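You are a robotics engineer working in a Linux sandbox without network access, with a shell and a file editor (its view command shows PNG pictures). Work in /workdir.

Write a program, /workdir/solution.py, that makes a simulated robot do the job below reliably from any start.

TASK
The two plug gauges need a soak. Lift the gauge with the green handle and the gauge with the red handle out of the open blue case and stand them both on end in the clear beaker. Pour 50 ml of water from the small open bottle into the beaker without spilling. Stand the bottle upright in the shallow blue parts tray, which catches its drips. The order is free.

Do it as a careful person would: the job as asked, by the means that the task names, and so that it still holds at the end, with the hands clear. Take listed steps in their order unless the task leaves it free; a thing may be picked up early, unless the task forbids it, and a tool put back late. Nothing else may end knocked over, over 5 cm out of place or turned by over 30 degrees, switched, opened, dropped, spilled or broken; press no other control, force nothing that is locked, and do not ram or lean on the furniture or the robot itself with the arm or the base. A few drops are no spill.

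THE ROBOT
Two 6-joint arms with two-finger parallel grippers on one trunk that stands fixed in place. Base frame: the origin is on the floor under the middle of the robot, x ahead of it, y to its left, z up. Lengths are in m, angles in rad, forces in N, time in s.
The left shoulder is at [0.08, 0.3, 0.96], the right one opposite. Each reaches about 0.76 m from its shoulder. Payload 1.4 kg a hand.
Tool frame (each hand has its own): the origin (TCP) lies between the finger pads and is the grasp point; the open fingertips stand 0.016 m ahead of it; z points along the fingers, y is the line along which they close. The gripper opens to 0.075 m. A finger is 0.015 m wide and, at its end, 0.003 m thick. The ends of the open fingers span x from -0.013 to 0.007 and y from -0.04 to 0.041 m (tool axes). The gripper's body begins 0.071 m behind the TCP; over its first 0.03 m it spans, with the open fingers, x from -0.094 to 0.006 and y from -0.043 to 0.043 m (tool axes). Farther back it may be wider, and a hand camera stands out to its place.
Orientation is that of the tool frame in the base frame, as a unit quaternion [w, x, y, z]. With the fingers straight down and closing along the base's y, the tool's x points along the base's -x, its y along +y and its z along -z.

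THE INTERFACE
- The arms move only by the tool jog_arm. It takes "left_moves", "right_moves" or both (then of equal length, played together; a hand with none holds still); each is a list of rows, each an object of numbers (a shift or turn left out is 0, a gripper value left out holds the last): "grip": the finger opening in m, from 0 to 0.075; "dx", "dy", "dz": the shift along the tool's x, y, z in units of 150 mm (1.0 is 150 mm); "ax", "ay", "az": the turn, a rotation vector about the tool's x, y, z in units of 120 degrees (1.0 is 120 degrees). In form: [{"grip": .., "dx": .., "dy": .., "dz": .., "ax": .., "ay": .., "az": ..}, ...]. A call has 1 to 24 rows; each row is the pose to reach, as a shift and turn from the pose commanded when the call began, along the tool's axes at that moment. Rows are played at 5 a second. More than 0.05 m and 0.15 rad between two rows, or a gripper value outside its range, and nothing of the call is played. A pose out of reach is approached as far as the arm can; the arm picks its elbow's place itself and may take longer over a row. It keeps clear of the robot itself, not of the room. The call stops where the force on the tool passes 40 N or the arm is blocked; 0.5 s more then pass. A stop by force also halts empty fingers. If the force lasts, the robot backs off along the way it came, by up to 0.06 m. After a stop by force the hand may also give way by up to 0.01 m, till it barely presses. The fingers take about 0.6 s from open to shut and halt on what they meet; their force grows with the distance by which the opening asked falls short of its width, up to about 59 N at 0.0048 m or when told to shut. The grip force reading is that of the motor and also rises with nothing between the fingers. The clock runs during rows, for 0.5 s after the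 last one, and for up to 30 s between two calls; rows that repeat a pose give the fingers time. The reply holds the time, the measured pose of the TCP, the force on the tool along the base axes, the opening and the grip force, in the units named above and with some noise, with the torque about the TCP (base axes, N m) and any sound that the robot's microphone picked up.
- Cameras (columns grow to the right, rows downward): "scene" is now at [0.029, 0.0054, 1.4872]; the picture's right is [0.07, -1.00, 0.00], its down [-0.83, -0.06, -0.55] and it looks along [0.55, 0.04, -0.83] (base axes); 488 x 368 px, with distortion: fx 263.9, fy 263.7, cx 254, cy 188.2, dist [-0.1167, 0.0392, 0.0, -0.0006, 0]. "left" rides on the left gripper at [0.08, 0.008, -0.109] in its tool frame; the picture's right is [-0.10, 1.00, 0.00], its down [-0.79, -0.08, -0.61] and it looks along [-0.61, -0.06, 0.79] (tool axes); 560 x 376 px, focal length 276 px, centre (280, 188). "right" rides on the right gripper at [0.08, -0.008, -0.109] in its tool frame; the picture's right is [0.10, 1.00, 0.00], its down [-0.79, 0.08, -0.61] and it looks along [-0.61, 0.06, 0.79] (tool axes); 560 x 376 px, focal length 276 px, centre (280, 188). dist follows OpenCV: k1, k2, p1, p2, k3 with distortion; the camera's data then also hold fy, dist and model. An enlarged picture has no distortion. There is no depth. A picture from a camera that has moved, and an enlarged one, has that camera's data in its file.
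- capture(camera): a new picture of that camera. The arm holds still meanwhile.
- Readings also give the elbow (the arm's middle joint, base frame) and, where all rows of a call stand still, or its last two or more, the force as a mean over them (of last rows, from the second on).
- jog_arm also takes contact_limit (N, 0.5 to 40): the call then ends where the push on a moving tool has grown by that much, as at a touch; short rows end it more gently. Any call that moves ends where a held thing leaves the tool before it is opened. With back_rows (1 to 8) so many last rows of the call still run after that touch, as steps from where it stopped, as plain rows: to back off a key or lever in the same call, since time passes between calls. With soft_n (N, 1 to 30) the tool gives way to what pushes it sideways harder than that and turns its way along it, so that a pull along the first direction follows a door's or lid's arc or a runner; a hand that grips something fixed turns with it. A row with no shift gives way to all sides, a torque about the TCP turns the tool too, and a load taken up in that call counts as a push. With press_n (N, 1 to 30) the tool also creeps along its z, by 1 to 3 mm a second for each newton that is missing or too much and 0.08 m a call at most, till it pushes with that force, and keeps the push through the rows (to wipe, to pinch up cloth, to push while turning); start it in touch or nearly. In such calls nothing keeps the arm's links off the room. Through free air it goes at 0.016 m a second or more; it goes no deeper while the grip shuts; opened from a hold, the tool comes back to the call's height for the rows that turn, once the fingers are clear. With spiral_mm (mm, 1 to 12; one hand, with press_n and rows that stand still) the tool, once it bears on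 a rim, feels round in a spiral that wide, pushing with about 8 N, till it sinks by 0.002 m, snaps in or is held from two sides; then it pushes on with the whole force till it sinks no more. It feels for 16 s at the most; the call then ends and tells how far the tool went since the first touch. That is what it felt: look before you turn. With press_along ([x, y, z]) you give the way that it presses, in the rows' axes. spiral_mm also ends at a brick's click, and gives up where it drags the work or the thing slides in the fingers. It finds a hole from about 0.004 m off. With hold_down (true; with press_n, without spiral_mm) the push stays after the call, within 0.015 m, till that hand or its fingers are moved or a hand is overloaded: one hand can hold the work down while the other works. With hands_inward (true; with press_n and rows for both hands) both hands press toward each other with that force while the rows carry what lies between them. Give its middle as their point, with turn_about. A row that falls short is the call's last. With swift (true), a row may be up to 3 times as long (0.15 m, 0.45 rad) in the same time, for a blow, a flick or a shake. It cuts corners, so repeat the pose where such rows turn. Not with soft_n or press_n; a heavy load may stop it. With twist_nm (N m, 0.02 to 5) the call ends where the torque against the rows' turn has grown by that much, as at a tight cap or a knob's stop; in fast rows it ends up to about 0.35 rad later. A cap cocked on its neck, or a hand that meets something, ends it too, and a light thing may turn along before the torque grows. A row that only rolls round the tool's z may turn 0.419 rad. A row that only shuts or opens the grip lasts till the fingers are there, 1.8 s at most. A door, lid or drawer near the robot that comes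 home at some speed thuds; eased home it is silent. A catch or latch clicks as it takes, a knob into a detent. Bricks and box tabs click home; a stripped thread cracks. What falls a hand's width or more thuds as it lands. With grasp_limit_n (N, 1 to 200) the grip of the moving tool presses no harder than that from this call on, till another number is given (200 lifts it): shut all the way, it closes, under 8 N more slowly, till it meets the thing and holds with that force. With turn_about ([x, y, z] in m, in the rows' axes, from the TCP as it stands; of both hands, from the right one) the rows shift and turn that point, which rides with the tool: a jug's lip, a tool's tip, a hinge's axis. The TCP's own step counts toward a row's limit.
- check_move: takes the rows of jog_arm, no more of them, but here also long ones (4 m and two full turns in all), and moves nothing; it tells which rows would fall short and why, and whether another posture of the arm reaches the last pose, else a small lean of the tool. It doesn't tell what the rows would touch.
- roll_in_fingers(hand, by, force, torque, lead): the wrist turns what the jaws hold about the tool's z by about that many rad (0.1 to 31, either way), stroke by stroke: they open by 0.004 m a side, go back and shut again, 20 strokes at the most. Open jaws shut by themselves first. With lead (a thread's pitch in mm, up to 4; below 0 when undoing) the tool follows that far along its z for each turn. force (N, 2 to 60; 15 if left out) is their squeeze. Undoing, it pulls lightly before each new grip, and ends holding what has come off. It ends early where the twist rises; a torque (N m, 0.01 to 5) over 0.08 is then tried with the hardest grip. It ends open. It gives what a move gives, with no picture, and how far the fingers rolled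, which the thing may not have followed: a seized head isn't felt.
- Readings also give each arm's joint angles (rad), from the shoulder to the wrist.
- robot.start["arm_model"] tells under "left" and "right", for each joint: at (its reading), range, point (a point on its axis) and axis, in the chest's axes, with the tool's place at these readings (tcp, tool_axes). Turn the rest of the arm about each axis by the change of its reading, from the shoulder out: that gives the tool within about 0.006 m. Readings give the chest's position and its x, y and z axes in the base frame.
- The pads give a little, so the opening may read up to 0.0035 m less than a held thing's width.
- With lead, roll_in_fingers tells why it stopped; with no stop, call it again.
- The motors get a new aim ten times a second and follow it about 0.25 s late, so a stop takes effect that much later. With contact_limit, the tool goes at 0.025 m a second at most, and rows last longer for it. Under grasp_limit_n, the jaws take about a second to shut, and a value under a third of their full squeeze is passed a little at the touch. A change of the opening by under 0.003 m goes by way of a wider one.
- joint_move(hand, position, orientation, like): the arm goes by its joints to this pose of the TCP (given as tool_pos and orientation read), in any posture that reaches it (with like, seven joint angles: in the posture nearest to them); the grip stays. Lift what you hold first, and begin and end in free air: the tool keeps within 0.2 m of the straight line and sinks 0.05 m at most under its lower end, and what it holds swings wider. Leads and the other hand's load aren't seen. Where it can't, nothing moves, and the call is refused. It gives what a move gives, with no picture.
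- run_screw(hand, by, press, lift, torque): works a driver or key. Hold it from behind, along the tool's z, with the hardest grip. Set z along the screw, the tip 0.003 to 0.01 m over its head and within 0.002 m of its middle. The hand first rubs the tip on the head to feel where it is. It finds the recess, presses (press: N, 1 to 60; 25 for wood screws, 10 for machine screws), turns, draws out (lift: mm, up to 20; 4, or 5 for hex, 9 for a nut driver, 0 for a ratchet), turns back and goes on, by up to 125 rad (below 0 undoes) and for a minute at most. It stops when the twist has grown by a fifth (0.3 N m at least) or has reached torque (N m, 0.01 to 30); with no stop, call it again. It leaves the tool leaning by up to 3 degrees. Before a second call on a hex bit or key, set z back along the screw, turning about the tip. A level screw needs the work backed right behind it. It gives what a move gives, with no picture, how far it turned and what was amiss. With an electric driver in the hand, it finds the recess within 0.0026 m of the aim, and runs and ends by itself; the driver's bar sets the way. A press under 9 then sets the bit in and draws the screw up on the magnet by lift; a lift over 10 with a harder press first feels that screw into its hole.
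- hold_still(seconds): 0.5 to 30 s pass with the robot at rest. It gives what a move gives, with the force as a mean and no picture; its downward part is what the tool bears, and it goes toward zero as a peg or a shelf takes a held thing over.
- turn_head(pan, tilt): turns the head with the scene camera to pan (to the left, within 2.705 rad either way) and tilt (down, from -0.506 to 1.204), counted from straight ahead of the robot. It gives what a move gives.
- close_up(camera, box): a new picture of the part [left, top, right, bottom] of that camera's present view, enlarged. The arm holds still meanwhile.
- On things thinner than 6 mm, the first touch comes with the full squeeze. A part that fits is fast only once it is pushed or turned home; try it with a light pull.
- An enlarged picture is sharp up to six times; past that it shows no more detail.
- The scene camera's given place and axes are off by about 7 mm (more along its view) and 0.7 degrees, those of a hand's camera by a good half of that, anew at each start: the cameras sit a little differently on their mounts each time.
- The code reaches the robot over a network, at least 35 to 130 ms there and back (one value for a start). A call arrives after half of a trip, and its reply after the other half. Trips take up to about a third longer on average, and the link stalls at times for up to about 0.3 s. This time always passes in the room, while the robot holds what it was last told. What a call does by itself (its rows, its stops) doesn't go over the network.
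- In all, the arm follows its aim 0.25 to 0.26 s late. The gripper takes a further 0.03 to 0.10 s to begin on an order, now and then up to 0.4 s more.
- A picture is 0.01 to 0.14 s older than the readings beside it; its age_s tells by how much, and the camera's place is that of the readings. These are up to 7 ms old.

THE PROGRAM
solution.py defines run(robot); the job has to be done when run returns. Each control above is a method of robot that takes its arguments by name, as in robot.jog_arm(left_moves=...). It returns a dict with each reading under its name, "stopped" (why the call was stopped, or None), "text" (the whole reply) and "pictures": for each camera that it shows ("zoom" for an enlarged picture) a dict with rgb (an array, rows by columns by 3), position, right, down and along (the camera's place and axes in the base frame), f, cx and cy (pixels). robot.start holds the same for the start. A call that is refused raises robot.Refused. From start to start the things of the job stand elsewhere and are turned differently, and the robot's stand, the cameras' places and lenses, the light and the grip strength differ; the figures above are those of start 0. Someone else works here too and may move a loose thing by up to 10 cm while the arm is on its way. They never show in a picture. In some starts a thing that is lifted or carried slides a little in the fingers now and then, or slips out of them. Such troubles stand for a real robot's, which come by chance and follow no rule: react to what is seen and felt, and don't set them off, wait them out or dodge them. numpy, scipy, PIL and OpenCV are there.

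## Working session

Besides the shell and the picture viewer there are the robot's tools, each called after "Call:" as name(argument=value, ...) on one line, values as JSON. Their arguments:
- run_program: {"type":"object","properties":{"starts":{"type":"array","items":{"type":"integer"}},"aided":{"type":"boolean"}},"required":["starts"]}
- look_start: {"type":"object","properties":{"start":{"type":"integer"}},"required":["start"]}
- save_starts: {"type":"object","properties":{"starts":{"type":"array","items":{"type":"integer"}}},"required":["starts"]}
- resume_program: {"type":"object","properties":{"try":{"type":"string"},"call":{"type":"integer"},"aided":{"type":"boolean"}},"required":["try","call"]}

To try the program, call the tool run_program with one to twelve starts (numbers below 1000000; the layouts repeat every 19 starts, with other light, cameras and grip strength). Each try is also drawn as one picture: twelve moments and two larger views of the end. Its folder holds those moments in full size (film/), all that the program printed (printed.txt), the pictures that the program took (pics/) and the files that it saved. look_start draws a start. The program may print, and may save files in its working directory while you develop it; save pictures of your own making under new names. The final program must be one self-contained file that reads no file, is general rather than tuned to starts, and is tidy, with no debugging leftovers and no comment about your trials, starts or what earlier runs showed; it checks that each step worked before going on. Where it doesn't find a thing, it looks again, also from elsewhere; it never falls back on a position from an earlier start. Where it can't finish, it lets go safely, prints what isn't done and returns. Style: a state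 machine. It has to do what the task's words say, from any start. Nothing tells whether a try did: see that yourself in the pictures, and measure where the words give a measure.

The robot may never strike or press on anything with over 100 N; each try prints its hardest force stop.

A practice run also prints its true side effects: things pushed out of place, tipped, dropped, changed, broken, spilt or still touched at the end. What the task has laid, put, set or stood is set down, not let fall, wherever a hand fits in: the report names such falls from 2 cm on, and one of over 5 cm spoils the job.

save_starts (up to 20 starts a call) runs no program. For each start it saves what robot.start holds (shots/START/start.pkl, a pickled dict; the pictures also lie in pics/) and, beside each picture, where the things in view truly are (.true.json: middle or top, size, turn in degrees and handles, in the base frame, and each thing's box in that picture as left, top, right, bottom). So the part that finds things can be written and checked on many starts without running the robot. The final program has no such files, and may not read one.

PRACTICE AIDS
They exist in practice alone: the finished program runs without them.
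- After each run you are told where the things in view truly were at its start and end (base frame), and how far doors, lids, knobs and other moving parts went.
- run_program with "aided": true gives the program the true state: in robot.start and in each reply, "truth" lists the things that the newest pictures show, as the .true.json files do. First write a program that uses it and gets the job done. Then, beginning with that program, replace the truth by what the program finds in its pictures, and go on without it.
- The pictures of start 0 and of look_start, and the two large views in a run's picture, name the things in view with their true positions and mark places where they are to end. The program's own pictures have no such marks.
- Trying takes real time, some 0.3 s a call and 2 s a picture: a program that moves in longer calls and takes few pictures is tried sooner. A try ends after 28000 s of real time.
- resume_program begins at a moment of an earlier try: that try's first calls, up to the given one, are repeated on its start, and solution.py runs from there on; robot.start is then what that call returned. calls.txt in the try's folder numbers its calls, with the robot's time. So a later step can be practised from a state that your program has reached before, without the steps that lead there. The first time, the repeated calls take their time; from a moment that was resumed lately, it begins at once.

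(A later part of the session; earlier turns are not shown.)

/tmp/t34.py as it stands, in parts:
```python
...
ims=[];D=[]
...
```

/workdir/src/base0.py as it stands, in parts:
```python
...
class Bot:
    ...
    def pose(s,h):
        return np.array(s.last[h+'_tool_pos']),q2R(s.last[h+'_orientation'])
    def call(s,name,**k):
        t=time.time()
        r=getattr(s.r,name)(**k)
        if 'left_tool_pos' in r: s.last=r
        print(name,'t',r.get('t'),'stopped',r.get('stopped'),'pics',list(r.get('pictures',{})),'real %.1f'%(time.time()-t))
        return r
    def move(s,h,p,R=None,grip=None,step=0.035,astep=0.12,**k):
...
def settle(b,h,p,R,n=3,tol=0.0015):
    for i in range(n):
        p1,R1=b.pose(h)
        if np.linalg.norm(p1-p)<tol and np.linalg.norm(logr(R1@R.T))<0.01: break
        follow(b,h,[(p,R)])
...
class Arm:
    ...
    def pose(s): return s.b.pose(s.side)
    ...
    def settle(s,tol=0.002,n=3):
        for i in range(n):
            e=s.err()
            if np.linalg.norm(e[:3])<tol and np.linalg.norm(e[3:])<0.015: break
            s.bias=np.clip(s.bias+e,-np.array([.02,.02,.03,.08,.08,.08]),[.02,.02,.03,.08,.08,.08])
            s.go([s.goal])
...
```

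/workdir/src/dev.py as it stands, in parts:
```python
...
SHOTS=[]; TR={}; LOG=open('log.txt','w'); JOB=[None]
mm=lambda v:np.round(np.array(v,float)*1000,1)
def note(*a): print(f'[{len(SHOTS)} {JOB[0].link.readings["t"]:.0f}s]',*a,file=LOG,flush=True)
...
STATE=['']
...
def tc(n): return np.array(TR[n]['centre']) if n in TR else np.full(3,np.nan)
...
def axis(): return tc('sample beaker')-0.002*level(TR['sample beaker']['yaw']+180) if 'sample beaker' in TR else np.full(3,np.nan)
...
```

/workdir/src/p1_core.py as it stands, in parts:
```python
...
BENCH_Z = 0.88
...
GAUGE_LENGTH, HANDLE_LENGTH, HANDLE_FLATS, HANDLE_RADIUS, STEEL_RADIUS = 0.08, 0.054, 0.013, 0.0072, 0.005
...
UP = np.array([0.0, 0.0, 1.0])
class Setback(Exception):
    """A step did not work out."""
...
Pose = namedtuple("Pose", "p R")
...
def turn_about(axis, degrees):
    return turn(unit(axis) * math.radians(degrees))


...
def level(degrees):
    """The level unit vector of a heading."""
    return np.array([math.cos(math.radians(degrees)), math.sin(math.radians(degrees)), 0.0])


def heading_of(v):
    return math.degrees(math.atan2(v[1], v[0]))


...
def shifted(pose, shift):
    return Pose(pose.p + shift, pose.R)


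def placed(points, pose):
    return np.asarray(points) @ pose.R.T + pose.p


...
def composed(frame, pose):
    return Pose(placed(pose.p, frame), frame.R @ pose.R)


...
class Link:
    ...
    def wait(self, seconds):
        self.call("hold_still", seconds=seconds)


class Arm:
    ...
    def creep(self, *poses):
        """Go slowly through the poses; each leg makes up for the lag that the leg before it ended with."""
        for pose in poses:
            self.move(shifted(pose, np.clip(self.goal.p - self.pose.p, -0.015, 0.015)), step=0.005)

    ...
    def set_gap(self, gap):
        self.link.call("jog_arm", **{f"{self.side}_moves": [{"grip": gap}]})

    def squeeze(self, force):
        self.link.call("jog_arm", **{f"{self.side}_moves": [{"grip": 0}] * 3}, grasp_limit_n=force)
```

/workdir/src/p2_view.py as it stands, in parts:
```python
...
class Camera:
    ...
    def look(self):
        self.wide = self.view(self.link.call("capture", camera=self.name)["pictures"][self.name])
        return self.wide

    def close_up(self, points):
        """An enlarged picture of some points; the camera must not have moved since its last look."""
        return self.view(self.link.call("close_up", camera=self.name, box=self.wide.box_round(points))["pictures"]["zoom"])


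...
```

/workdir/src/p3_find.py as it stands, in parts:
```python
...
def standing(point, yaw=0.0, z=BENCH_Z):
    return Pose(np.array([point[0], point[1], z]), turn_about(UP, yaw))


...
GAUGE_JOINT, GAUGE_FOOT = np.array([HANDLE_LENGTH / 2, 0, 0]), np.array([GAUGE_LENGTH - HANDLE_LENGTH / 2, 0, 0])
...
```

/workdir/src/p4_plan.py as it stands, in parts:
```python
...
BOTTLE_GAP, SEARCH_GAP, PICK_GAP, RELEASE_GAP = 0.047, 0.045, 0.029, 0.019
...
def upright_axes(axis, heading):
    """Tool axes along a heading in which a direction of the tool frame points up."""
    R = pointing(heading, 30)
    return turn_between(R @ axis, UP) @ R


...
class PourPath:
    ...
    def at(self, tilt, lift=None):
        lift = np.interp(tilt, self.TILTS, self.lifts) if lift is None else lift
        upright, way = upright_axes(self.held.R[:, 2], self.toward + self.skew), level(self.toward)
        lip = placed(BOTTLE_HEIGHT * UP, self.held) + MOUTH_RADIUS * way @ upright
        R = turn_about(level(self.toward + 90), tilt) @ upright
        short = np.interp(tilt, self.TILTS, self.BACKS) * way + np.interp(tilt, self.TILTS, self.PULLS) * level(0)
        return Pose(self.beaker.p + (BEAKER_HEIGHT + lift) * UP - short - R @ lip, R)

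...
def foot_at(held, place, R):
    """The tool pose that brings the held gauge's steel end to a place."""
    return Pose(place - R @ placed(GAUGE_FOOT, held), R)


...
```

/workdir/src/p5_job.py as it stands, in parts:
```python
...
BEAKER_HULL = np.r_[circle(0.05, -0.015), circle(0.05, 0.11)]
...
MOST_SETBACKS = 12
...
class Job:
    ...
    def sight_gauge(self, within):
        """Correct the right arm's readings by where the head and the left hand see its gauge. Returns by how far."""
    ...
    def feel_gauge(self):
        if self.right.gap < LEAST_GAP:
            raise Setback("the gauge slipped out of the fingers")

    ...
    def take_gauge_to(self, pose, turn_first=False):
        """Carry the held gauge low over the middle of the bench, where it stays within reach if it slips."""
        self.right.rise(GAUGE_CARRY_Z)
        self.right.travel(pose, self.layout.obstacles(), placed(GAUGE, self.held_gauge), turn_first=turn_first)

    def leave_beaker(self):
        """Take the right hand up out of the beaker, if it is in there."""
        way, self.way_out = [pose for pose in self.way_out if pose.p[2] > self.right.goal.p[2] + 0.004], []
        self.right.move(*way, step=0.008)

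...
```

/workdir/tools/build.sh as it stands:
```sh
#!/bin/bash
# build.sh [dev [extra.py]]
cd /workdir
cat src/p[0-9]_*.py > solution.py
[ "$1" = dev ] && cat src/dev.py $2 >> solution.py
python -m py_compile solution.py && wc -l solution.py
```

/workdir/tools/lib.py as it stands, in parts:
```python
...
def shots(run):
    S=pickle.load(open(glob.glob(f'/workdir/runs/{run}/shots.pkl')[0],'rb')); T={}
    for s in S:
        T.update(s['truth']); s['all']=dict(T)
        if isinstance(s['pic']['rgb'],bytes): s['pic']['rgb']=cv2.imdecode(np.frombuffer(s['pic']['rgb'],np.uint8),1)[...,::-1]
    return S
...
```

```bash
cd /workdir; cat tools/lib.py | cut -c1-220; sed -n 1,125p src/p2_view.py; ls -la runs/032_start56/
```

```text
import sys,glob,pickle,json,os,time
def _load(*parts):
    src=''.join(open(f'/workdir/src/{p}.py').read() for p in parts)
    exec(compile(src,'parts','exec'),globals())
_load(*[os.path.basename(f)[:-3] for f in sorted(glob.glob('/workdir/src/p[0-9]_*.py'))])
np.set_printoptions(precision=4,suppress=True,linewidth=200)
def start_shot(k):
    s=pickle.load(open(f'/workdir/shots/{k}/start.pkl','rb'))
    t=json.load(open(glob.glob(f'/workdir/shots/{k}/pics/*scene*.true.json')[0]))
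    return s,{x['name']:x for x in t['things']}
def shots(run):
    S=pickle.load(open(glob.glob(f'/workdir/runs/{run}/shots.pkl')[0],'rb')); T={}
    for s in S:
        T.update(s['truth']); s['all']=dict(T)
        if isinstance(s['pic']['rgb'],bytes): s['pic']['rgb']=cv2.imdecode(np.frombuffer(s['pic']['rgb'],np.uint8),1)[...,::-1]
    return S
def foot(T,n): return np.array([*T[n]['centre'][:2],0.88])
def tool_of(s):
    r=s['read']; c=s['cam']; w,x,y,z=r[c+'_orientation']
    return Pose(np.array(r[c+'_tool_pos']),Rotation.from_quat([x,y,z,w]).as_matrix())
def draw(view,pts,col=(0,255,255),img=None,sc=1):
    if img is None: img=cv2.resize(np.clip(view.rgb[...,::-1],0,255).astype(np.uint8),None,fx=sc,fy=sc,interpolation=cv2.INTER_CUBIC).copy()
    for u,v in view.project(np.reshape(pts,(-1,3))):
        if abs(u)<5000 and abs(v)<5000: cv2.circle(img,(int(((u+.5)*sc-.5)*16),int(((v+.5)*sc-.5)*16)),12,col,-1,cv2.LINE_AA,4)
    return img
def mont(out,ims,cols,sc=1):
    ims=[cv2.resize(a,None,fx=sc,fy=sc,interpolation=cv2.INTER_AREA) for a in ims]
    H=max(a.shape[0] for a in ims);W=max(a.shape[1] for a in ims)
    M=np.zeros((-(-len(ims)//cols)*H,cols*W,3),np.uint8)
    for i,a in enumerate(ims): M[i//cols*H:i//cols*H+a.shape[0],i%cols*W:i%cols*W+a.shape[1]]=a if a.ndim==3 else a[...,None]
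    cv2.imwrite(out,M)
def edges_of(view,image,outline,pose,reach,least):
    points,normals=np.hsplit(outline(view,pose),[3]); W=placed(points,pose); px=view.project(W)
    st=np.arange(-reach-3,reach+3.1,.25); s=px[:,None]+normals[:,None]*st[:,None]
    val=ndimage.map_coordinates(image,[s[...,1],s[...,0]],order=1,mode='nearest')
    f=-14*ndimage.gaussian_filter1d(val,4,axis=1,order=1,mode='nearest'); f[:,abs(st)>reach]=0
    b=np.argmax(f*(1-.4*abs(st)/reach),1); ok=(f.max(1)>least)&view.shows(W,2)
    return W[ok],normals[ok],(px+normals*st[b][:,None])[ok]
def beaker_axis(T):
    b=T['sample beaker']; return foot(T,'sample beaker')-0.002*level(b['yaw']+180)
def pnp(view,T,init=None,use='KBTCG'):
    import copy
    r,g,b=cv2.split(np.log(cv2.GaussianBlur(view.rgb,(0,0),.6)+8)); tint=np.clip(np.minimum((g-r)/.12-.35,(b-g)/.05+2.5),0,1)
    C=foot(T,'red plug gauge')+[.028,0,0] if 'blue gauge case' not in T else foot(T,'blue gauge case')
    M=[]
    if 'K' in use: M+=[(-view.shade(),band_outline(FOOT_RING),standing(beaker_axis(T)),.1)]
    if 'B' in use: M+=[(view.paint('label'),label_outline,standing(foot(T,'small water bottle')),.3)]
    if 'T' in use and 'blue parts tray' in T: M+=[(tint,silhouette(TRAY),standing(foot(T,'blue parts tray'),T['blue parts tray']['yaw']),.3)]
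    if 'C' in use: M+=[(view.paint('case'),silhouette(corners(CASE_SIZE,CASE_BOX)),standing(C),.3)]
    if 'G' in use: M+=[(view.paint(c),silhouette(HANDLE),Pose(np.array(T[c+' plug gauge']['centre'])+[0,.012,0],turn_about(UP,-90)),.3) for c in('red','green')]
    M=[m for m in M if relative(m[2].p,view.pose)[2]>0.08]
    v=copy.copy(view); p0=view.pose; x=np.zeros(6) if init is None else np.r_[0,0,0,init]
    def setp(x): v.pose=Pose(p0.p+x[:3],turn(x[3:])@p0.R)
    for reach in (14,8,5,3,2):
        setp(x); E=[edges_of(v,im,o,p,reach,l) for im,o,p,l in M]; W,N,P=(np.concatenate(e) for e in zip(*E))
        def res(x): setp(x); return np.r_[((v.project(W)-P)*N).sum(1)/max(reach/4,.7),x[:3]/.02]
        x=least_squares(res,x,loss='cauchy',x_scale=.01).x
    r=res(x); return v,x,(abs(r)<2).sum(),np.concatenate([placed(o(v,p)[:,:3],p) for im,o,p,l in M])
class FakeRobot:
    Refused=RuntimeError
    def __init__(s,start): s.start=start
def fake(k):
    s,T=start_shot(k); link=Link(FakeRobot(s)); lay=Layout()
    if k==3: T['blue parts tray']['yaw']=T['blue parts tray']['yaw']
    lay.case=standing(foot(T,'red plug gauge')+[.028,0,0]); lay.beaker=standing(foot(T,'sample beaker')); lay.bottle=standing(foot(T,'small water bottle')); lay.tray=standing(foot(T,'blue parts tray'),T['blue parts tray'
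    return s,T,Arm(link,'left'),Arm(link,'right'),lay
def hp(R): return f"{heading_of(R[:,2]):.0f}/{-math.degrees(math.asin(R[2,2])):.0f}"
def hv(s):
    v=View(s['pic']); tool=tool_of(s); err=Pose(*s['error']); true=Pose(tool.p+err.p,err.R@tool.R)
    v.pose=composed(true,shifted(seen_from(tool,v.pose),s['misfit'])); return v,true
def lay_of(s):
    lay=Layout()
    for k,p in s['lay'].items(): setattr(lay,k,p and Pose(*p))
    return lay


# ------------------------------------------------------------------------------------------------------------ seeing

# Hue and its half width in degrees, and the least saturation.
COLOURS = {"label": (38, 13, 0.4), "faint label": (38, 15, 0.2), "red": (-5, 22, 0.27), "green": (143, 32, 0.27),
           "case": (216, 20, 0.3)}


def white_balanced(rgb):
    pixels = rgb[::4, ::4].reshape(-1, 3)
    most = pixels.max(axis=1)
    grey = pixels[(most > 60) & (most < 235) & (pixels.min(axis=1) > 0.7 * most)]
    return rgb if len(grey) < 300 else rgb / np.median(grey / grey.mean(axis=1, keepdims=True), axis=0)


class View:
    """One picture with the pose and the lens of its camera."""

    def __init__(self, picture):
        self.rgb = white_balanced(np.asarray(picture["rgb"], np.float32))
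        self.size = np.array(self.rgb.shape[1::-1])
        axes = np.column_stack([picture["right"], picture["down"], picture["along"]])
        self.pose = Pose(np.array(picture["position"]), Rotation.from_matrix(axes).as_matrix())
        self.focal = np.array([picture["f"], picture.get("fy", picture["f"])], float)
        self.centre = np.array([picture["cx"], picture["cy"]]) - 0.5
        self.dist = np.array(picture.get("dist", np.zeros(5)), float)

    def bend(self, flat):
        k1, k2, p1, p2, k3 = self.dist
        x, y = flat[..., 0], flat[..., 1]
        r2 = x * x + y * y
        scale = 1 + r2 * (k1 + r2 * (k2 + r2 * k3))
        return np.stack([x * scale + 2 * p1 * x * y + p2 * (r2 + 2 * x * x),
                         y * scale + 2 * p2 * x * y + p1 * (r2 + 2 * y * y)], axis=-1)

    def project(self, points):
        local = relative(points, self.pose)
        return self.bend(local[..., :2] / np.maximum(local[..., 2:], 1e-3)) * self.focal + self.centre

    def rays(self, pixels):
        """The directions of pixels, scaled to a depth of one."""
        bent = flat = (np.asarray(pixels, float) - self.centre) / self.focal
        for _ in range(8):
            flat = flat + bent - self.bend(flat)
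        return np.concatenate([flat, np.ones_like(flat[..., :1])], axis=-1) @ self.pose.R.T

    def at_height(self, pixels, z):
        rays = self.rays(pixels)
        return self.pose.p + rays * (z - self.pose.p[2]) / rays[..., 2:]

    def shows(self, points, margin=0):
        pixels = self.project(points)
        return ((pixels >= margin) & (pixels <= self.size - 1 - margin)).all(axis=-1)

    def pixel_size(self, point):
        return relative(point, self.pose)[2] / self.focal[0]

    def sample(self, image, points):
        return ndimage.map_coordinates(image, np.moveaxis(self.project(points)[..., ::-1], -1, 0), order=1, mode="nearest")

    def box_round(self, points):
        """The box for a close-up that shows all the points."""
        pixels = self.project(points)
        low, high = pixels.min(axis=0), pixels.max(axis=0)
        half = self.size / 2 * np.clip(((high - low) / self.size).max(), 1 / 6, 1)
        middle = np.clip((low + high) / 2, half, self.size - half)
        return [int(v) for v in (*(middle - half), *(middle + half))]

    def mask(self, *bodies):
        """The pixels that convex bodies cover."""
        mask = np.zeros(self.rgb.shape[:2], np.uint8)
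        for points in bodies:
            ahead = np.linalg.norm(points - self.pose.p, axis=1) < 2 * relative(points, self.pose)[:, 2]
            if ahead.any():
                cv2.fillConvexPoly(mask, cv2.convexHull(np.rint(self.project(points[ahead])).astype(np.int32)), 1)
        return mask > 0

    def shade(self, blur=0.7):
        """The logarithm of the brightness, so that differences are contrasts."""
        return cv2.GaussianBlur(np.log(self.rgb.mean(axis=2) + 8), (0, 0), blur)

    def dark_lines(self, widest):
        """The contrast of dark lines that are at most so many pixels wide."""
        width = 2 * int(widest / 2) + 3
        return np.minimum(cv2.morphologyEx(self.shade(0.5), cv2.MORPH_BLACKHAT, np.ones((width, width))), 0.3)

    def paint(self, colour):
        """How surely each pixel has one of the job's colours, from 0 to 1."""
        hue, sat, value = cv2.split(cv2.cvtColor(cv2.GaussianBlur(self.rgb, (0, 0), 0.6), cv2.COLOR_RGB2HSV))
        middle, width, least = COLOURS[colour]
        off = np.abs((hue - middle + 180) % 360 - 180)
        return np.clip(np.minimum.reduce([(width - off) / 12, (sat - least) / 0.2, (value - 22) / 16]) + 0.5, 0, 1)


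class Camera:
    """The head's camera, or that of an arm's hand."""

    def __init__(self, link, name, arm=None):
        self.link, self.name, self.arm = link, name, arm
        self.misfit = np.zeros(3)
        self.wide = None

    def view(self, picture):
        view = View(picture)
        if self.arm is not None:
            view.pose = composed(self.arm.pose, shifted(seen_from(self.arm.read_pose, view.pose), self.misfit))
        return view

    def look(self):
        self.wide = self.view(self.link.call("capture", camera=self.name)["pictures"][self.name])
        return self.wide

    def close_up(self, points):
        """An enlarged picture of some points; the camera must not have moved since its last look."""
        return self.view(self.link.call("close_up", camera=self.name, box=self.wide.box_round(points))["pictures"]["zoom"])


def likeness(before, now, region, hidden, play):
    """How alike the edges in a region of two views are, shifted by up to `play` pixels; 1 if too few of them show."""
    old, new = (np.dstack(np.gradient(view.shade())) for view in (before, now))
    seen = region & ~hidden
    if (old[seen] ** 2).sum() < 0.25 * (old[region] ** 2).sum() or not seen.any():
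        return 1.0
    return max(unit(old[seen].ravel()) @ unit(np.roll(new, shift, (0, 1))[seen].ravel())
total 40776
drwxr-xr-x   2 agent agent     4096 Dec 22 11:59 .
drwxr-xr-x 147 agent agent     4096 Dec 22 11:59 ..
-rw-r--r--   1 agent agent     7768 Jan  1  1970 calls.txt
-rw-r--r--   1 agent agent  1455273 Jan  1  1970 film.png
-rw-r--r--   1 agent agent    15175 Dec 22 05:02 log.txt
-rw-r--r--   1 agent agent       42 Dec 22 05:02 printed.txt
-rw-r--r--   1 agent agent 40141318 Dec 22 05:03 shots.pkl
-rw-r--r--   1 agent agent   111429 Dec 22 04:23 solution.py
```

```bash
cd /workdir; cat > src/x_rel.py <<'E'
import random
CYCLES=10
def DEV(j):
    rng=random.Random(int(abs(j.link.robot.start['right_tool_pos'][0]*1e4+j.link.robot.start['pictures']['scene']['f']*977)))
    N=[0]
    def tt(): t=TR[j.colour+' plug gauge']; return f"tilt {t['tilt']} yaw {t['yaw']} z {t['foot_top_z']} at {mm(tc(j.colour+' plug gauge')-axis())[:2]} beaker {mm(axis())[:2]}"
    def stand():
        STATE[0]='stand_gauge'; note('== stand',j.colour,N[0])
        arm,(_,high,middle,(*above,down))=j.right,j.stand
        hull=placed(BEAKER_HULL,j.layout.beaker); name=j.colour+' plug gauge'
        j.way_out=[above[0],middle,high]
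        arm.creep(Pose((high.p+middle.p)/2,middle.R),middle)
        if j.sight_gauge(0.012)>0.007: raise Setback('not where it should be')
        extra=0 if N[0]<3 or j.colour=='green' else 2+0.6*(N[0]-3)
        if extra:
            d=rng.choice((0,90,180,270)); R=turn_about(level(heading_of(down.R[:,2])+d+90),extra)
            note('EXTRA',extra,'top toward',d)
            above=[Pose(p.p,R@p.R) for p in above]; down=Pose(down.p,R@down.R)
        arm.creep(*above,down); j.feel_gauge()
        STATE[0]='pre'
        j.left.camera.close_up(hull); arm.camera.look(); j.head.close_up(hull)
        g=composed(arm.pose,j.held_gauge); before=tc(name); at=arm.pose
        note('PRE',tt(),'est lean',np.degrees(g.R[:2,0]).round(1),'foot',mm(placed(GAUGE_FOOT,g)-j.layout.beaker.p))
        arm.set_gap(RELEASE_GAP); j.link.wait(0.5)
        STATE[0]='post'; j.left.camera.close_up(hull); note('POST',tt())
        arm.move(above[0],step=0.008); j.link.wait(0.5)
        STATE[0]='out'; j.left.camera.close_up(hull); note('OUT',tt())
        SHOTS[:]=[s if s['tag'] in('pre','post','out') else dict(s,pic=dict(s['pic'],rgb=None)) for s in SHOTS]
        N[0]+=1
        if j.colour=='red' and TR[name]['foot_top_z'][1]>0.9625 and N[0]<CYCLES:
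            d=tc(name)-before; d[2]=min(d[2],0)
            end=placed([-HANDLE_LENGTH/2,0,0],j.held_gauge)[0]
            goal=shifted(Pose(at.p,j.stand.way_down[-1].R),d+(end+0.0025)/0.83*-UP)
            arm.set_gap(0.023); arm.creep(shifted(goal,0.018*UP),shifted(goal,0.009*UP),goal); arm.squeeze(45)
            if 0.0105<arm.gap<0.0165:
                j.leave_beaker()
                arm.move(Pose(high.p+[rng.uniform(-.03,0),rng.uniform(-.05,-.02),0.01],turn_about(UP,rng.uniform(-6,6))@high.R),high)
                return j.aim_gauge
            arm.set_gap(RELEASE_GAP)
        j.feet[j.colour]=placed(GAUGE_FOOT,g)-j.layout.beaker.p
        j.held_gauge,j.watch_places=None,[]
        j.leave_beaker()
        return j.survey
    j.stand_gauge=stand
E
tools/build.sh dev src/x_rel.py
```

```text
2189 solution.py
```

Call:
run_program(starts=[100,102,107,30], aided=true)

```text
start 100: the program ran to its end; ended at 462 s after 433 calls; force stops 0; side effects: none; picture: runs/040_start100/film.png
truly, at the start (base frame, m): green plug gauge middle [0.541, -0.1, 0.89], turned 180.0 degrees; sample beaker middle [0.44, 0.096, 0.927], turned 95.0 degrees; red plug gauge middle [0.491, -0.1, 0.89], turned 180.0 degrees; small water bottle middle [0.547, 0.407, 0.95], turned 143.0 degrees; parts tray top [0.42, 0.238, 0.884], turned 0.0 degrees; blue parts tray middle [0.42, 0.238, 0.889], turned 0.0 degrees; water bottle cap middle [0.45, 0.5, 0.887], turned -180.0 degrees; gauge case catch middle [0.449, -0.078, 0.905], slid to 0.022 (shut 0.0, open 0.022); blue gauge case middle [0.519, -0.1, 0.894], turned -180.0 degrees; gauge case lid middle [0.606, -0.101, 0.971], turned to 105.0 degrees (shut 0.0, open 105.0); belt speed dial middle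 [0.545, 0.64, 0.946], turned to 0.0 degrees (shut -90.0, open 90.0)
truly, at the end (base frame, m): green plug gauge middle [0.446, 0.113, 0.924], turned 132.0 degrees; sample beaker middle [0.44, 0.096, 0.927], turned 95.0 degrees; small water bottle middle [0.425, 0.246, 0.954], turned 72.0 degrees; parts tray top [0.42, 0.238, 0.884], turned 0.0 degrees; water bottle cap middle [0.45, 0.5, 0.887], turned -180.0 degrees; belt emergency stop middle [0.455, 0.64, 0.961], slid to 0.0 (shut 0.0, open 0.008); blue parts tray middle [0.42, 0.238, 0.889], turned 0.0 degrees; belt speed dial middle [0.545, 0.64, 0.946], turned to 0.0 degrees (shut -90.0, open 90.0); right lane switch middle [0.545, 0.735, 0.943], turned to 0.0 degrees (shut -45.0, open 45.0)
truly, parts that move: gauge case catch slides from 0 (shut) to 22 (open) mm: 22 at the start, 22 to 22 on the way, 22 at the end; gauge case lid turns from 0 (shut) to 105 (open) degrees: 105 at the start, 104.9 to 105 on the way, 104.9 at the end; belt speed dial turns from -90 (shut) to 90 (open) degrees: 0 at the start, 0 to 0 on the way, 0 at the end; right lane switch turns from -45 (shut) to 45 (open) degrees: 0 at the start, 0 to 0 on the way, 0 at the end; belt emergency stop slides from 0 (shut) to 8 (open) mm: 0 at the start, 0 to 0 on the way, 0 at the end
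47 ml are in the beaker. The job is done.

start 102: the program ran to its end; ended at 408 s after 347 calls; force stops 0; side effects: none; picture: runs/040_start102/film.png
truly, at the start (base frame, m): green plug gauge middle [0.541, -0.15, 0.89], turned 180.0 degrees; sample beaker middle [0.514, 0.028, 0.927], turned -173.0 degrees; red plug gauge middle [0.491, -0.15, 0.89], turned 180.0 degrees; small water bottle middle [0.608, 0.267, 0.95], turned -166.0 degrees; parts tray top [0.435, 0.218, 0.884], turned 84.0 degrees; blue parts tray middle [0.435, 0.218, 0.889], turned 84.0 degrees; water bottle cap middle [0.45, 0.45, 0.887], turned -180.0 degrees; gauge case catch middle [0.449, -0.128, 0.905], slid to 0.022 (shut 0.0, open 0.022); blue gauge case middle [0.519, -0.15, 0.894], turned -180.0 degrees; gauge case lid middle [0.606, -0.151, 0.971], turned to 105.0 degrees (shut 0.0, open 105.0); belt speed dial middle [0.545, 0.59, 0.946], turned to 0.0 degrees (shut -90.0, open 90.0)
truly, at the end (base frame, m): green plug gauge middle [0.528, 0.041, 0.924], turned 103.0 degrees; sample beaker middle [0.514, 0.028, 0.927], turned -172.0 degrees; red plug gauge middle [0.513, 0.028, 0.917], turned 158.0 degrees; small water bottle middle [0.437, 0.221, 0.954], turned 162.0 degrees; parts tray top [0.438, 0.216, 0.884], turned 84.0 degrees; belt emergency stop middle [0.455, 0.59, 0.961], slid to 0.0 (shut 0.0, open 0.008); water bottle cap middle [0.45, 0.45, 0.887], turned -180.0 degrees; belt speed dial middle [0.545, 0.59, 0.946], turned to 0.0 degrees (shut -90.0, open 90.0); blue parts tray middle [0.438, 0.216, 0.889], turned 84.0 degrees; right lane switch middle [0.545, 0.685, 0.943], turned to 0.0 degrees (shut -45.0, open 45.0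); gauge case catch middle [0.448, -0.127, 0.905], slid to 0.022 (shut 0.0, open 0.022)
truly, parts that move: gauge case catch slides from 0 (shut) to 22 (open) mm: 22 at the start, 22 to 22 on the way, 22 at the end; gauge case lid turns from 0 (shut) to 105 (open) degrees: 105 at the start, 104.9 to 105 on the way, 105 at the end; belt speed dial turns from -90 (shut) to 90 (open) degrees: 0 at the start, 0 to 0 on the way, 0 at the end; right lane switch turns from -45 (shut) to 45 (open) degrees: 0 at the start, 0 to 0 on the way, 0 at the end; belt emergency stop slides from 0 (shut) to 8 (open) mm: 0 at the start, 0 to 0 on the way, 0 at the end; left lane switch turns from -45 (shut) to 45 (open) degrees: 0 at the start, 0 to 0 on the way, 0 at the end
Setback in 'stand the red gauge': the right arm stopped short: stopped in row 11 (right hand): the held thing left the tool; the commanded pose is now the measured one
49 ml are in the beaker. The job is done.

start 107: the program ran to its end; ended at 642 s after 616 calls; force stops 0; side effects: none; picture: runs/040_start107/film.png
truly, at the start (base frame, m): green plug gauge middle [0.541, -0.15, 0.89], turned 180.0 degrees; sample beaker middle [0.475, 0.012, 0.927], turned 147.0 degrees; red plug gauge middle [0.491, -0.15, 0.89], turned 180.0 degrees; small water bottle middle [0.56, 0.301, 0.95], turned 90.0 degrees; parts tray top [0.439, 0.235, 0.884], turned -78.0 degrees; blue parts tray middle [0.439, 0.235, 0.889], turned -78.0 degrees; water bottle cap middle [0.45, 0.45, 0.887], turned -180.0 degrees; gauge case catch middle [0.449, -0.128, 0.905], slid to 0.022 (shut 0.0, open 0.022); blue gauge case middle [0.519, -0.15, 0.894], turned -180.0 degrees; gauge case lid middle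 [0.606, -0.151, 0.971], turned to 105.0 degrees (shut 0.0, open 105.0); belt speed dial middle [0.545, 0.59, 0.946], turned to 0.0 degrees (shut -90.0, open 90.0)
truly, at the end (base frame, m): green plug gauge middle [0.474, 0.017, 0.924], turned 171.0 degrees; sample beaker middle [0.475, 0.014, 0.927], turned 148.0 degrees; red plug gauge middle [0.488, 0.023, 0.924], turned 159.0 degrees; small water bottle middle [0.442, 0.242, 0.954], turned 56.0 degrees; parts tray top [0.442, 0.233, 0.884], turned -78.0 degrees; water bottle cap middle [0.45, 0.45, 0.887], turned -180.0 degrees; belt emergency stop middle [0.455, 0.59, 0.961], slid to 0.0 (shut 0.0, open 0.008); blue parts tray middle [0.442, 0.233, 0.889], turned -78.0 degrees; belt speed dial middle [0.545, 0.59, 0.946], turned to 0.0 degrees (shut -90.0, open 90.0); right lane switch middle [0.545, 0.685, 0.943], turned to 0.0 degrees (shut -45.0, open 45.0)
truly, parts that move: gauge case catch slides from 0 (shut) to 22 (open) mm: 22 at the start, 22 to 22 on the way, 22 at the end; gauge case lid turns from 0 (shut) to 105 (open) degrees: 105 at the start, 105 to 105 on the way, 105 at the end; belt speed dial turns from -90 (shut) to 90 (open) degrees: 0 at the start, 0 to 0 on the way, 0 at the end; belt emergency stop slides from 0 (shut) to 8 (open) mm: 0 at the start, 0 to 0 on the way, 0 at the end; right lane switch turns from -45 (shut) to 45 (open) degrees: 0 at the start, 0 to 0 on the way, 0 at the end; left lane switch turns from -45 (shut) to 45 (open) degrees: 0 at the start, 0 to 0 on the way, 0 at the end
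50 ml are in the beaker. The job is done.

start 30: the program ran to its end; ended at 515 s after 519 calls; force stops 0; side effects: none; picture: runs/040_start30/film.png
truly, at the start (base frame, m): green plug gauge middle [0.541, -0.15, 0.89], turned 180.0 degrees; sample beaker middle [0.531, -0.01, 0.927], turned -76.0 degrees; red plug gauge middle [0.491, -0.15, 0.89], turned 180.0 degrees; small water bottle middle [0.599, 0.299, 0.95], turned -119.0 degrees; parts tray top [0.428, 0.204, 0.884], turned -114.0 degrees; blue parts tray middle [0.428, 0.204, 0.889], turned -114.0 degrees; water bottle cap middle [0.45, 0.45, 0.887], turned -180.0 degrees; gauge case catch middle [0.449, -0.128, 0.905], slid to 0.022 (shut 0.0, open 0.022); blue gauge case middle [0.519, -0.15, 0.894], turned -180.0 degrees; belt emergency stop middle [0.455, 0.59, 0.961], slid to 0.0 (shut 0.0, open 0.008); gauge case lid middle [0.606, -0.151, 0.971], turned to 105.0 degrees (shut 0.0, open 105.0); belt speed dial middle [0.545, 0.59, 0.946], turned to 0.0 degrees (shut -90.0, open 90.0)
truly, at the end (base frame, m): green plug gauge middle [0.54, 0.0, 0.924], turned 112.0 degrees; sample beaker middle [0.527, -0.011, 0.927], turned -77.0 degrees; red plug gauge middle [0.523, -0.014, 0.917], turned 153.0 degrees; small water bottle middle [0.421, 0.22, 0.954], turned -173.0 degrees; parts tray top [0.43, 0.203, 0.884], turned -114.0 degrees; belt emergency stop middle [0.455, 0.59, 0.961], slid to 0.0 (shut 0.0, open 0.008); water bottle cap middle [0.45, 0.45, 0.887], turned -180.0 degrees; belt speed dial middle [0.545, 0.59, 0.946], turned to 0.0 degrees (shut -90.0, open 90.0); blue parts tray middle [0.43, 0.203, 0.889], turned -114.0 degrees; right lane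 switch middle [0.545, 0.685, 0.943], turned to 0.0 degrees (shut -45.0, open 45.0); gauge case catch middle [0.448, -0.127, 0.905], slid to 0.022 (shut 0.0, open 0.022)
truly, parts that move: gauge case catch slides from 0 (shut) to 22 (open) mm: 22 at the start, 22 to 22 on the way, 22 at the end; belt emergency stop slides from 0 (shut) to 8 (open) mm: 0 at the start, 0 to 0 on the way, 0 at the end; gauge case lid turns from 0 (shut) to 105 (open) degrees: 105 at the start, 105 to 105 on the way, 105 at the end; belt speed dial turns from -90 (shut) to 90 (open) degrees: 0 at the start, 0 to 0 on the way, 0 at the end; right lane switch turns from -45 (shut) to 45 (open) degrees: 0 at the start, 0 to 0 on the way, 0 at the end; left lane switch turns from -45 (shut) to 45 (open) degrees: 0 at the start, 0 to 0 on the way, 0 at the end
51 ml are in the beaker. The job is done.
```

```bash
cd /workdir; cat > /tmp/r2.sh <<'E'
for r in "$@"; do echo $r; grep "== stand \|EXTRA\|PRE\|POST\|OUT\|SETBACK" runs/$r/log.txt | sed 's/^\[\([0-9]*\) [0-9]*s\] PRE/\1 PRE/; s/^\[[0-9]* [0-9]*s\] //; s/  */ /g; s/ yaw [-0-9.]*//; s/ beaker \[.*\] est/ est/; s/ beaker \[[^]]*\]$//' | tr '\n' ' ' | sed 's/== stand/\n/g' | cut -c1-260; echo; done
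E
bash /tmp/r2.sh 040_start100 040_start102 040_start107 040_start30
```

```text
040_start100

 red 0 101 PRE tilt 89 z [0.895, 0.976] at [ 4.2 14. ] est lean [-0.9 -0.5] foot [ 3.2 13.7 12.7] POST tilt 90 z [0.884, 0.964] at [ 3.2 14. ] OUT tilt 90 z [0.884, 0.964] at [ 3.2 14. ] 
 red 1 113 PRE tilt 89 z [0.894, 0.975] at [ 5.2 14. ] est lean [-0.5 -0.6] foot [ 4.5 12.8 11.9] POST tilt 90 z [0.884, 0.964] at [ 4.2 13. ] OUT tilt 90 z [0.884, 0.964] at [ 4.2 13. ] 
 red 2 125 PRE tilt 89 z [0.898, 0.978] at [ 4.2 14. ] est lean [-0.5 -0.9] foot [ 4.5 13.5 14.7] POST tilt 90 z [0.884, 0.964] at [ 4.2 14. ] OUT tilt 90 z [0.884, 0.964] at [ 4.2 14. ] 
 red 3 EXTRA 2.0 top toward 90 137 PRE tilt 90 z [0.895, 0.975] at [ 8.2 11. ] est lean [ 1.4 -1.5] foot [ 7.5 12.5 12.5] POST tilt 129 z [0.881, 0.954] at [ 0.2 -3. ] OUT tilt 129 z [0.881, 0.954] at [ 0.2 -3. ] 
 green 4 171 PRE tilt 90 z [0.897, 0.977] at [ 6.2 15. ] est lean [-0.3 -0. ] foot [ 5.6 15.2 14.3] POST tilt 90 z [0.884, 0.964] at [ 6.2 15. ] OUT tilt 90 z [0.884, 0.964] at [ 6.2 15. ] 

040_start102

 red 0 94 PRE tilt 89 z [0.898, 0.978] at [ 3. 18.2] est lean [-0.3 0.3] foot [ 5.2 15.5 15.9] POST tilt 90 z [0.884, 0.964] at [ 2. 18.2] OUT tilt 90 z [0.884, 0.964] at [ 2. 18.2] 
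 green 1 131 PRE tilt 93 z [0.896, 0.977] at [14. 13.3] est lean [2.2 2.3] foot [17.4 12. 13.8] POST tilt 90 z [0.884, 0.964] at [16. 13.3] OUT tilt 90 z [0.884, 0.964] at [16. 13.3] 

040_start107

 red 0 98 PRE tilt 89 z [0.895, 0.975] at [ 6.7 13.9] est lean [-0.2 -0. ] foot [ 4.9 15.8 13. ] POST tilt 90 z [0.884, 0.964] at [ 6.7 13.9] OUT tilt 90 z [0.884, 0.964] at [ 6.7 13.9] 
 red 1 114 PRE tilt 89 z [0.894, 0.974] at [ 4.7 14.9] est lean [-0.2 -0.1] foot [ 4.9 14.8 11.4] POST tilt 90 z [0.884, 0.964] at [ 4.7 14.9] OUT tilt 90 z [0.884, 0.964] at [ 4.7 14.9] 
 red 2 126 PRE tilt 89 z [0.895, 0.976] at [ 4.7 15.9] est lean [-0.5 -0. ] foot [ 4.3 14.6 12.6] POST tilt 90 z [0.884, 0.964] at [ 3.7 14.9] OUT tilt 90 z [0.884, 0.964] at [ 3.7 15.9] 
 red 3 EXTRA 2.0 top toward 180 138 PRE tilt 91 z [0.894, 0.974] at [ 4.7 14.9] est lean [0.5 1.9] foot [ 5.8 17.1 11.2] POST tilt 90 z [0.884, 0.964] at [ 4.7 15.9] OUT tilt 90 z [0.884, 0.964] at [ 4.7 15.9] 
 red 4 EXTRA 2.6 top toward 180 150 PRE tilt 91 z [0.896, 0.977] at [ 4.7 14.9] est lean [0.9 2.5] foot [ 5.8 18.7 12.9] POST tilt 90 z [0.884, 0.964] at [ 4.7 15.9] OUT tilt 90 z [0.884, 0.964] at [ 4.7 15.9] 
 red 5 EXTRA 3.2 top toward 180 162 PRE tilt 92 z [0.9, 0.98] at [ 4.7 15.9] est lean [0.7 3. ] foot [ 6.4 19.6 17. ] POST tilt 90 z [0.884, 0.964] at [ 5.7 17.9] OUT tilt 90 z [0.884, 0.964] at [ 5.7 17.9] 
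 red 6 EXTRA 3.8 top toward 90 174 PRE tilt 91 z [0.895, 0.976] at [ 7.7 11.9] est lean [ 3.7 -1.3] foot [10.4 13.4 12.8] POST tilt 90 z [0.884, 0.964] at [10.7 9.9] OUT tilt 90 z [0.884, 0.964] at [10.7 9.9] 
 red 7 EXTRA 4.4 top toward 180 186 PRE tilt 93 z [0.897, 0.978] at [ 6.7 13.9] est lean [1.5 4.1] foot [ 7.3 20.8 15.1] POST tilt 90 z [0.884, 0.964] at [ 6.7 16.9] OUT tilt 90 z [0.884, 0.964] at [ 6.7 16.9] 
 red 8 EXTRA 5.0 top toward 180 198 PRE tilt 93 z [0.9, 0.981] at [ 3.7 16.9] est lean [1.3 4.8] foot [ 6.4 21.2 16.7] POST tilt 90 z [0.884, 0.964] at [ 4.7 18.9] OUT tilt 90 z [0.884, 0.964] at [ 4.7 18.9] 
 red 9 EXTRA 5.6 top toward 90 210 PRE tilt 90 z [0.899, 0.98] at [10.7 9.9] est lean [ 5.3 -2. ] foot [12.8 13. 16.6] POST tilt 90 z [0.884, 0.964] at [14.7 7.9] OUT tilt 90 z [0.884, 0.964] at [14.7 7.9] 
 green 10 248 PRE tilt 91 z [0.9, 0.981] at [1.7 0.9] est lean [-0.4 0.4] foot [ 0.5 1.8 18.3] POST tilt 90 z [0.884, 0.964] at [0.7 1.9] OUT tilt 90 z [0.884, 0.964] at [0.7 1.9] 

040_start30

 red 0 97 PRE tilt 89 z [0.894, 0.974] at [ 2.5 13.9] est lean [-0.8 0.2] foot [ 4.8 14.7 12.4] POST tilt 90 z [0.884, 0.964] at [ 2.5 13.9] OUT tilt 90 z [0.884, 0.964] at [ 2.5 13.9] 
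 red 1 109 PRE tilt 89 z [0.892, 0.973] at [ 2.5 13.9] est lean [-1. 0.1] foot [ 4.2 14.7 11.1] POST tilt 90 z [0.884, 0.964] at [ 2.5 14.9] OUT tilt 90 z [0.884, 0.964] at [ 2.5 14.9] 
 red 2 125 PRE tilt 89 z [0.892, 0.972] at [ 3.5 13.9] est lean [-0.8 0.2] foot [ 4.8 15.3 10. ] POST tilt 90 z [0.884, 0.964] at [ 2.5 13.9] OUT tilt 90 z [0.884, 0.964] at [ 2.5 13.9] 
 red 3 EXTRA 2.0 top toward 180 141 PRE tilt 89 z [0.894, 0.974] at [ 2.5 14.9] est lean [-0.4 1.6] foot [ 4.1 16.9 13.6] POST tilt 90 z [0.884, 0.964] at [ 1.5 15.9] OUT tilt 90 z [0.884, 0.964] at [ 1.5 15.9] 
 red 4 EXTRA 2.6 top toward 180 165 PRE tilt 92 z [0.895, 0.976] at [ 3.5 16.9] est lean [0.3 2.4] foot [ 6.1 17.7 14. ] POST tilt 90 z [0.884, 0.964] at [ 4.5 18.9] OUT tilt 90 z [0.884, 0.964] at [ 4.5 18.9] 
 red 5 EXTRA 3.2 top toward 270 181 PRE tilt 87 z [0.894, 0.975] at [-0.5 17.9] est lean [-3.6 1.3] foot [ 1. 16.3 12.4] POST tilt 90 z [0.884, 0.964] at [-1.5 18.9] OUT tilt 90 z [0.884, 0.964] at [-1.5 18.9] 
 green 6 218 PRE tilt 90 z [0.9, 0.98] at [12.6 12.9] est lean [-0.1 -0.1] foot [13.4 11.5 18.6] POST tilt 90 z [0.884, 0.964] at [12.6 12.9] OUT tilt 90 z [0.884, 0.964] at [12.6 12.9] 
```

```bash
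cd /workdir; cat > /tmp/w2.py <<'E'
import sys,pickle,cv2,numpy as np
cols=int(sys.argv[1]); ims=[]
for a in sys.argv[2:]:
    run,idx=a.split(':'); S=pickle.load(open(f'/workdir/runs/{run}/shots.pkl','rb'))
    for i in idx.split(','):
        s=S[int(i)]; im=cv2.imdecode(np.frombuffer(s['pic']['rgb'],np.uint8),1)
        if s['cam']!='scene': im=im[::-1,::-1].copy()
        k=min(500/im.shape[1],380/im.shape[0]); im=cv2.resize(im,None,fx=k,fy=k,interpolation=cv2.INTER_AREA)
        t=np.zeros((380,500,3),np.uint8); t[:im.shape[0],:im.shape[1]]=im
        cv2.putText(t,f"{run[-3:]} {i} {s['tag']}",(4,16),0,0.55,(0,255,255),2); ims.append(t)
while len(ims)%cols: ims.append(np.zeros_like(ims[0]))
cv2.imwrite('/workdir/view/a.png',np.vstack([np.hstack(ims[i:i+cols]) for i in range(0,len(ims),cols)]))
E
python /tmp/w2.py 4 040_start100:122,123,124,125,134,135,136,137; tail -n +1 runs/040_start30/log.txt | grep -A16 "EXTRA 3.2" | cut -c1-170 | tail -12;  grep -A12 "OUT" runs/040_start102/log.txt | cut -c1-170 | head -9
```

```text
[183 378s] OUT tilt 90 yaw 100.0 z [0.884, 0.964] at [-1.5 18.9] beaker [531.5 -11.9]
[183 379s] set_gap right 0.0227 short [-0.8  2.3  0.1] beaker [ 0.5315 -0.0119]
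[183 383s] creep off [1.5 1.  2.6] lag [1.6 3.2 4. ] elbow 1.52
[183 384s] squeeze right 0.0 short [0.6 2.6 0.8]
[183 385s] set_gap right 0.0189 short [0.9 3.3 1.7] beaker [ 0.5274 -0.0129]
[183 389s] == survey stand the red gauge
[187 400s] find_standing_gauge red foot [-13.   22.5   4. ] top [  9.9 -23.8  65.1] lean 40 est-true [ 2.9  0.4 -2.5] true tilt 112 z [0.881, 0.954] at [-4.4 -1.1]
[187 400s] inspect_beaker ml 51.4 case [ 0.519 -0.149] tray [0.426 0.206] bottle [0.42  0.224] beaker [ 0.527 -0.01 ]
[187 400s] == seek_gauge stand the green gauge
[189 400s] find_resting_gauge green in case [23.6 11.8  9.7] -90 pitch 0 est-true [ 2.8 -3.  -0.3]
[189 400s] plan_slant 34
[189 400s] == grip_gauge stand the green gauge
[96 265s] OUT tilt 90 yaw 134.0 z [0.884, 0.964] at [ 2.  18.2] beaker [512.   27.8]
[96 267s] set_gap right 0.0228 short [-1.  -1.  -0.5] beaker [0.512  0.0278]
[96 270s] creep off [-0.1  0.6  0.6] lag [-0.2 -0.5  4.2] elbow 1.35
[96 272s] squeeze right 0.0134 short [-0.3 -0.   4.2]
[96 275s] == recover stand the red gauge
[96 276s] == survey look round
[100 288s] find_standing_gauge red foot [-4.7 27.6  4. ] top [  9.9 -23.8  63.5] lean 42 est-true [ 1.6  1.6 -3.2] true tilt 125 z [0.881, 0.954] at [1.  0.3]
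[100 288s] inspect_beaker ml 48.5 case [ 0.507 -0.152] tray [0.429 0.212] bottle [0.429 0.217] beaker [0.5   0.024]
[100 288s] == seek_gauge stand the green gauge
```

View /workdir/view/a.png

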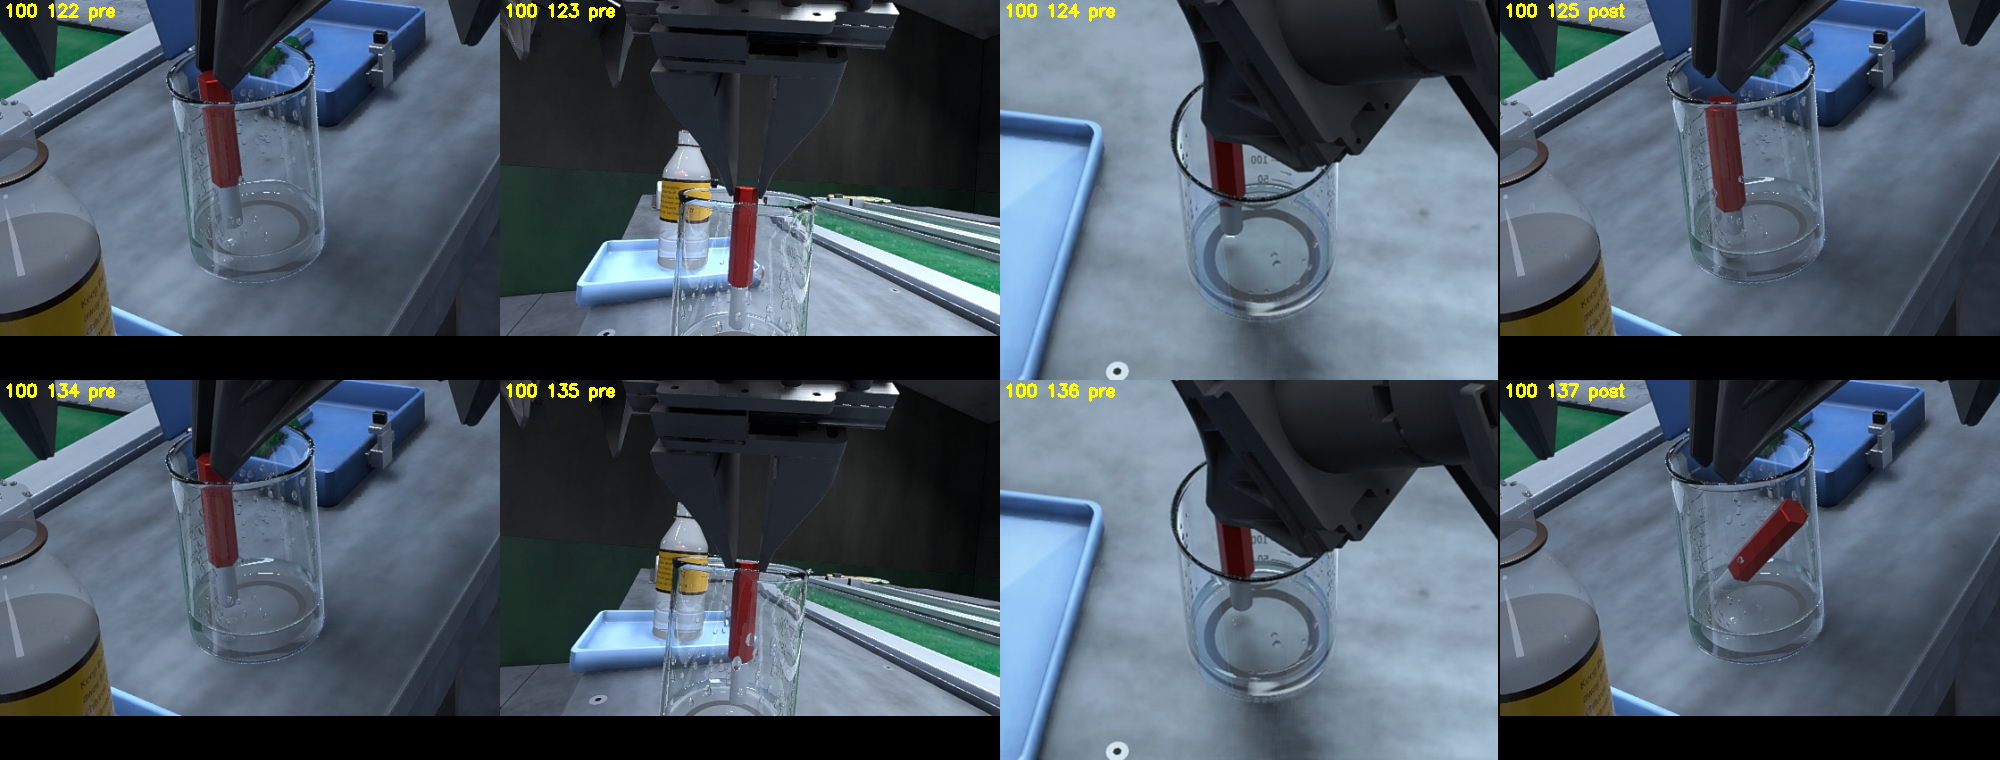

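```bash
cd /workdir; cat > src/x_bench.py <<'E'
import random
def DEV(j):
    global MOST_SETBACKS
    rng=random.Random(int(abs(j.link.robot.start['right_tool_pos'][0]*1e4+j.link.robot.start['pictures']['scene']['f']*977))+SEED)
    if not WATER: j.setbacks['pour']=j.setbacks['stand the bottle']=99
    arm=j.right; N=[0]; post0=j.post_watch; T0=time.time()
    def G(): return TR[j.colour+' plug gauge']
    def up(): return G()['foot_top_z'][1]-G()['foot_top_z'][0]>0.0785
    def raw(**k): return j.link.call('jog_arm',**k)
    def release(where):
        """held above floor -> released; returns whether upright"""
        style=rng.choice(STYLES); g=dict(G()); floor=0.884 if where=='beaker' else 0.88
        if style=='soft': raw(right_moves=[{'grip':0}]*2,grasp_limit_n=4); g=dict(G())
        gap=0.03 if style=='wide' else RELEASE_GAP
        raw(right_moves=[{'grip':gap,'dz':1e-4}]); seq=[G()['tilt']]
        for _ in range(3):
            j.link.call('check_move',right_moves=[{'dz':0.001}]); seq.append(G()['tilt'])
        j.link.wait(0.5)
        note('REL',where,style,'h',round(1000*(g['foot_top_z'][0]-floor)),'tilt',g['tilt'],'seq',seq,G()['tilt'],'moved',mm(np.subtract(G()['centre'],g['centre']))[:2],'yaw',G()['yaw']-g['yaw'],'UP' if up() else 'FELL')
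        return up()
    def cycles(where,n,home):
        """gauge held above floor at its home"""
        R0=arm.goal.R; off=arm.pose.p-np.array(G()['centre'])
        for k in range(n):
            N[0]+=where=='bench'
            if not release(where): return False
            if k==n-1: break
            goal=Pose(np.array(G()['centre'])+off+rng.uniform(-.001,.001)*UP,R0)
            arm.creep(shifted(goal,0.008*UP),goal); arm.squeeze(45)
            if not 0.0105<arm.gap<0.0165 or not up(): arm.set_gap(RELEASE_GAP); note('REGRIP failed'); return False
            R=turn_about(level(rng.uniform(0,360)),rng.uniform(0,3))@R0
            goal=Pose(standing(home,z=G()['centre'][2]).p+off+rng.choice(HEIGHTS)*UP,R)
            arm.creep(shifted(goal,0.012*UP),goal)
        return False
    def bench():
        if N[0]>=BENCH_N: return post0()
        STATE[0]='bench'; home=np.array([0.52,-0.33,BENCH_Z]); R=upright_axes(-j.held_gauge.R[:,0],5)
        j.take_gauge_to(foot_at(j.held_gauge,home+0.04*UP,R)); arm.settle()
        for z in (0.02,0.004): arm.creep(shifted(arm.pose,(0.88+z-G()['foot_top_z'][0])*UP)._replace(R=R))
        try: cycles('bench',BENCH_N-N[0],np.array(G()['centre']))
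        finally: j.held_gauge=None
        arm.set_gap(0.03); arm.move(shifted(arm.goal,0.05*UP))
        if up():
            g=np.array(G()['centre']); j.standing[j.colour]=standing(g); j.setbacks[j.task]=99
        j.feet.pop(j.colour,None)
        return j.survey
    j.post_watch=bench
    def stand():
        STATE[0]='stand_gauge'
        _,high,middle,(*above,down)=j.stand
        j.way_out=[above[0],middle,high]
        arm.creep(Pose((high.p+middle.p)/2,middle.R),middle)
        if j.sight_gauge(0.012)>0.007: raise Setback('not where it should be')
        back=-0.002*level(heading_of(down.R[:,2]))
        arm.creep(*[shifted(p,back) for p in (*above,down)]); j.feel_gauge()
        j.feet[j.colour]=placed(GAUGE_FOOT,composed(arm.pose,j.held_gauge))-j.layout.beaker.p
        far=j.feet[j.colour]@level(heading_of(down.R[:,2]))>0.009
        try: cycles('beaker',BEAKER_N if far else 1,np.array(G()['centre']))
        finally: j.held_gauge,j.watch_places=None,[]
        j.leave_beaker(); SHOTS[:]=[]
        return j.survey
    j.stand_gauge=stand
SEED=0; WATER=False; BENCH_N=70; BEAKER_N=50; STYLES=('plain','plain','soft'); HEIGHTS=(0.006,0.01,0.014,0.018)
E
tools/build.sh dev src/x_bench.py
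```

```text
2208 solution.py
```

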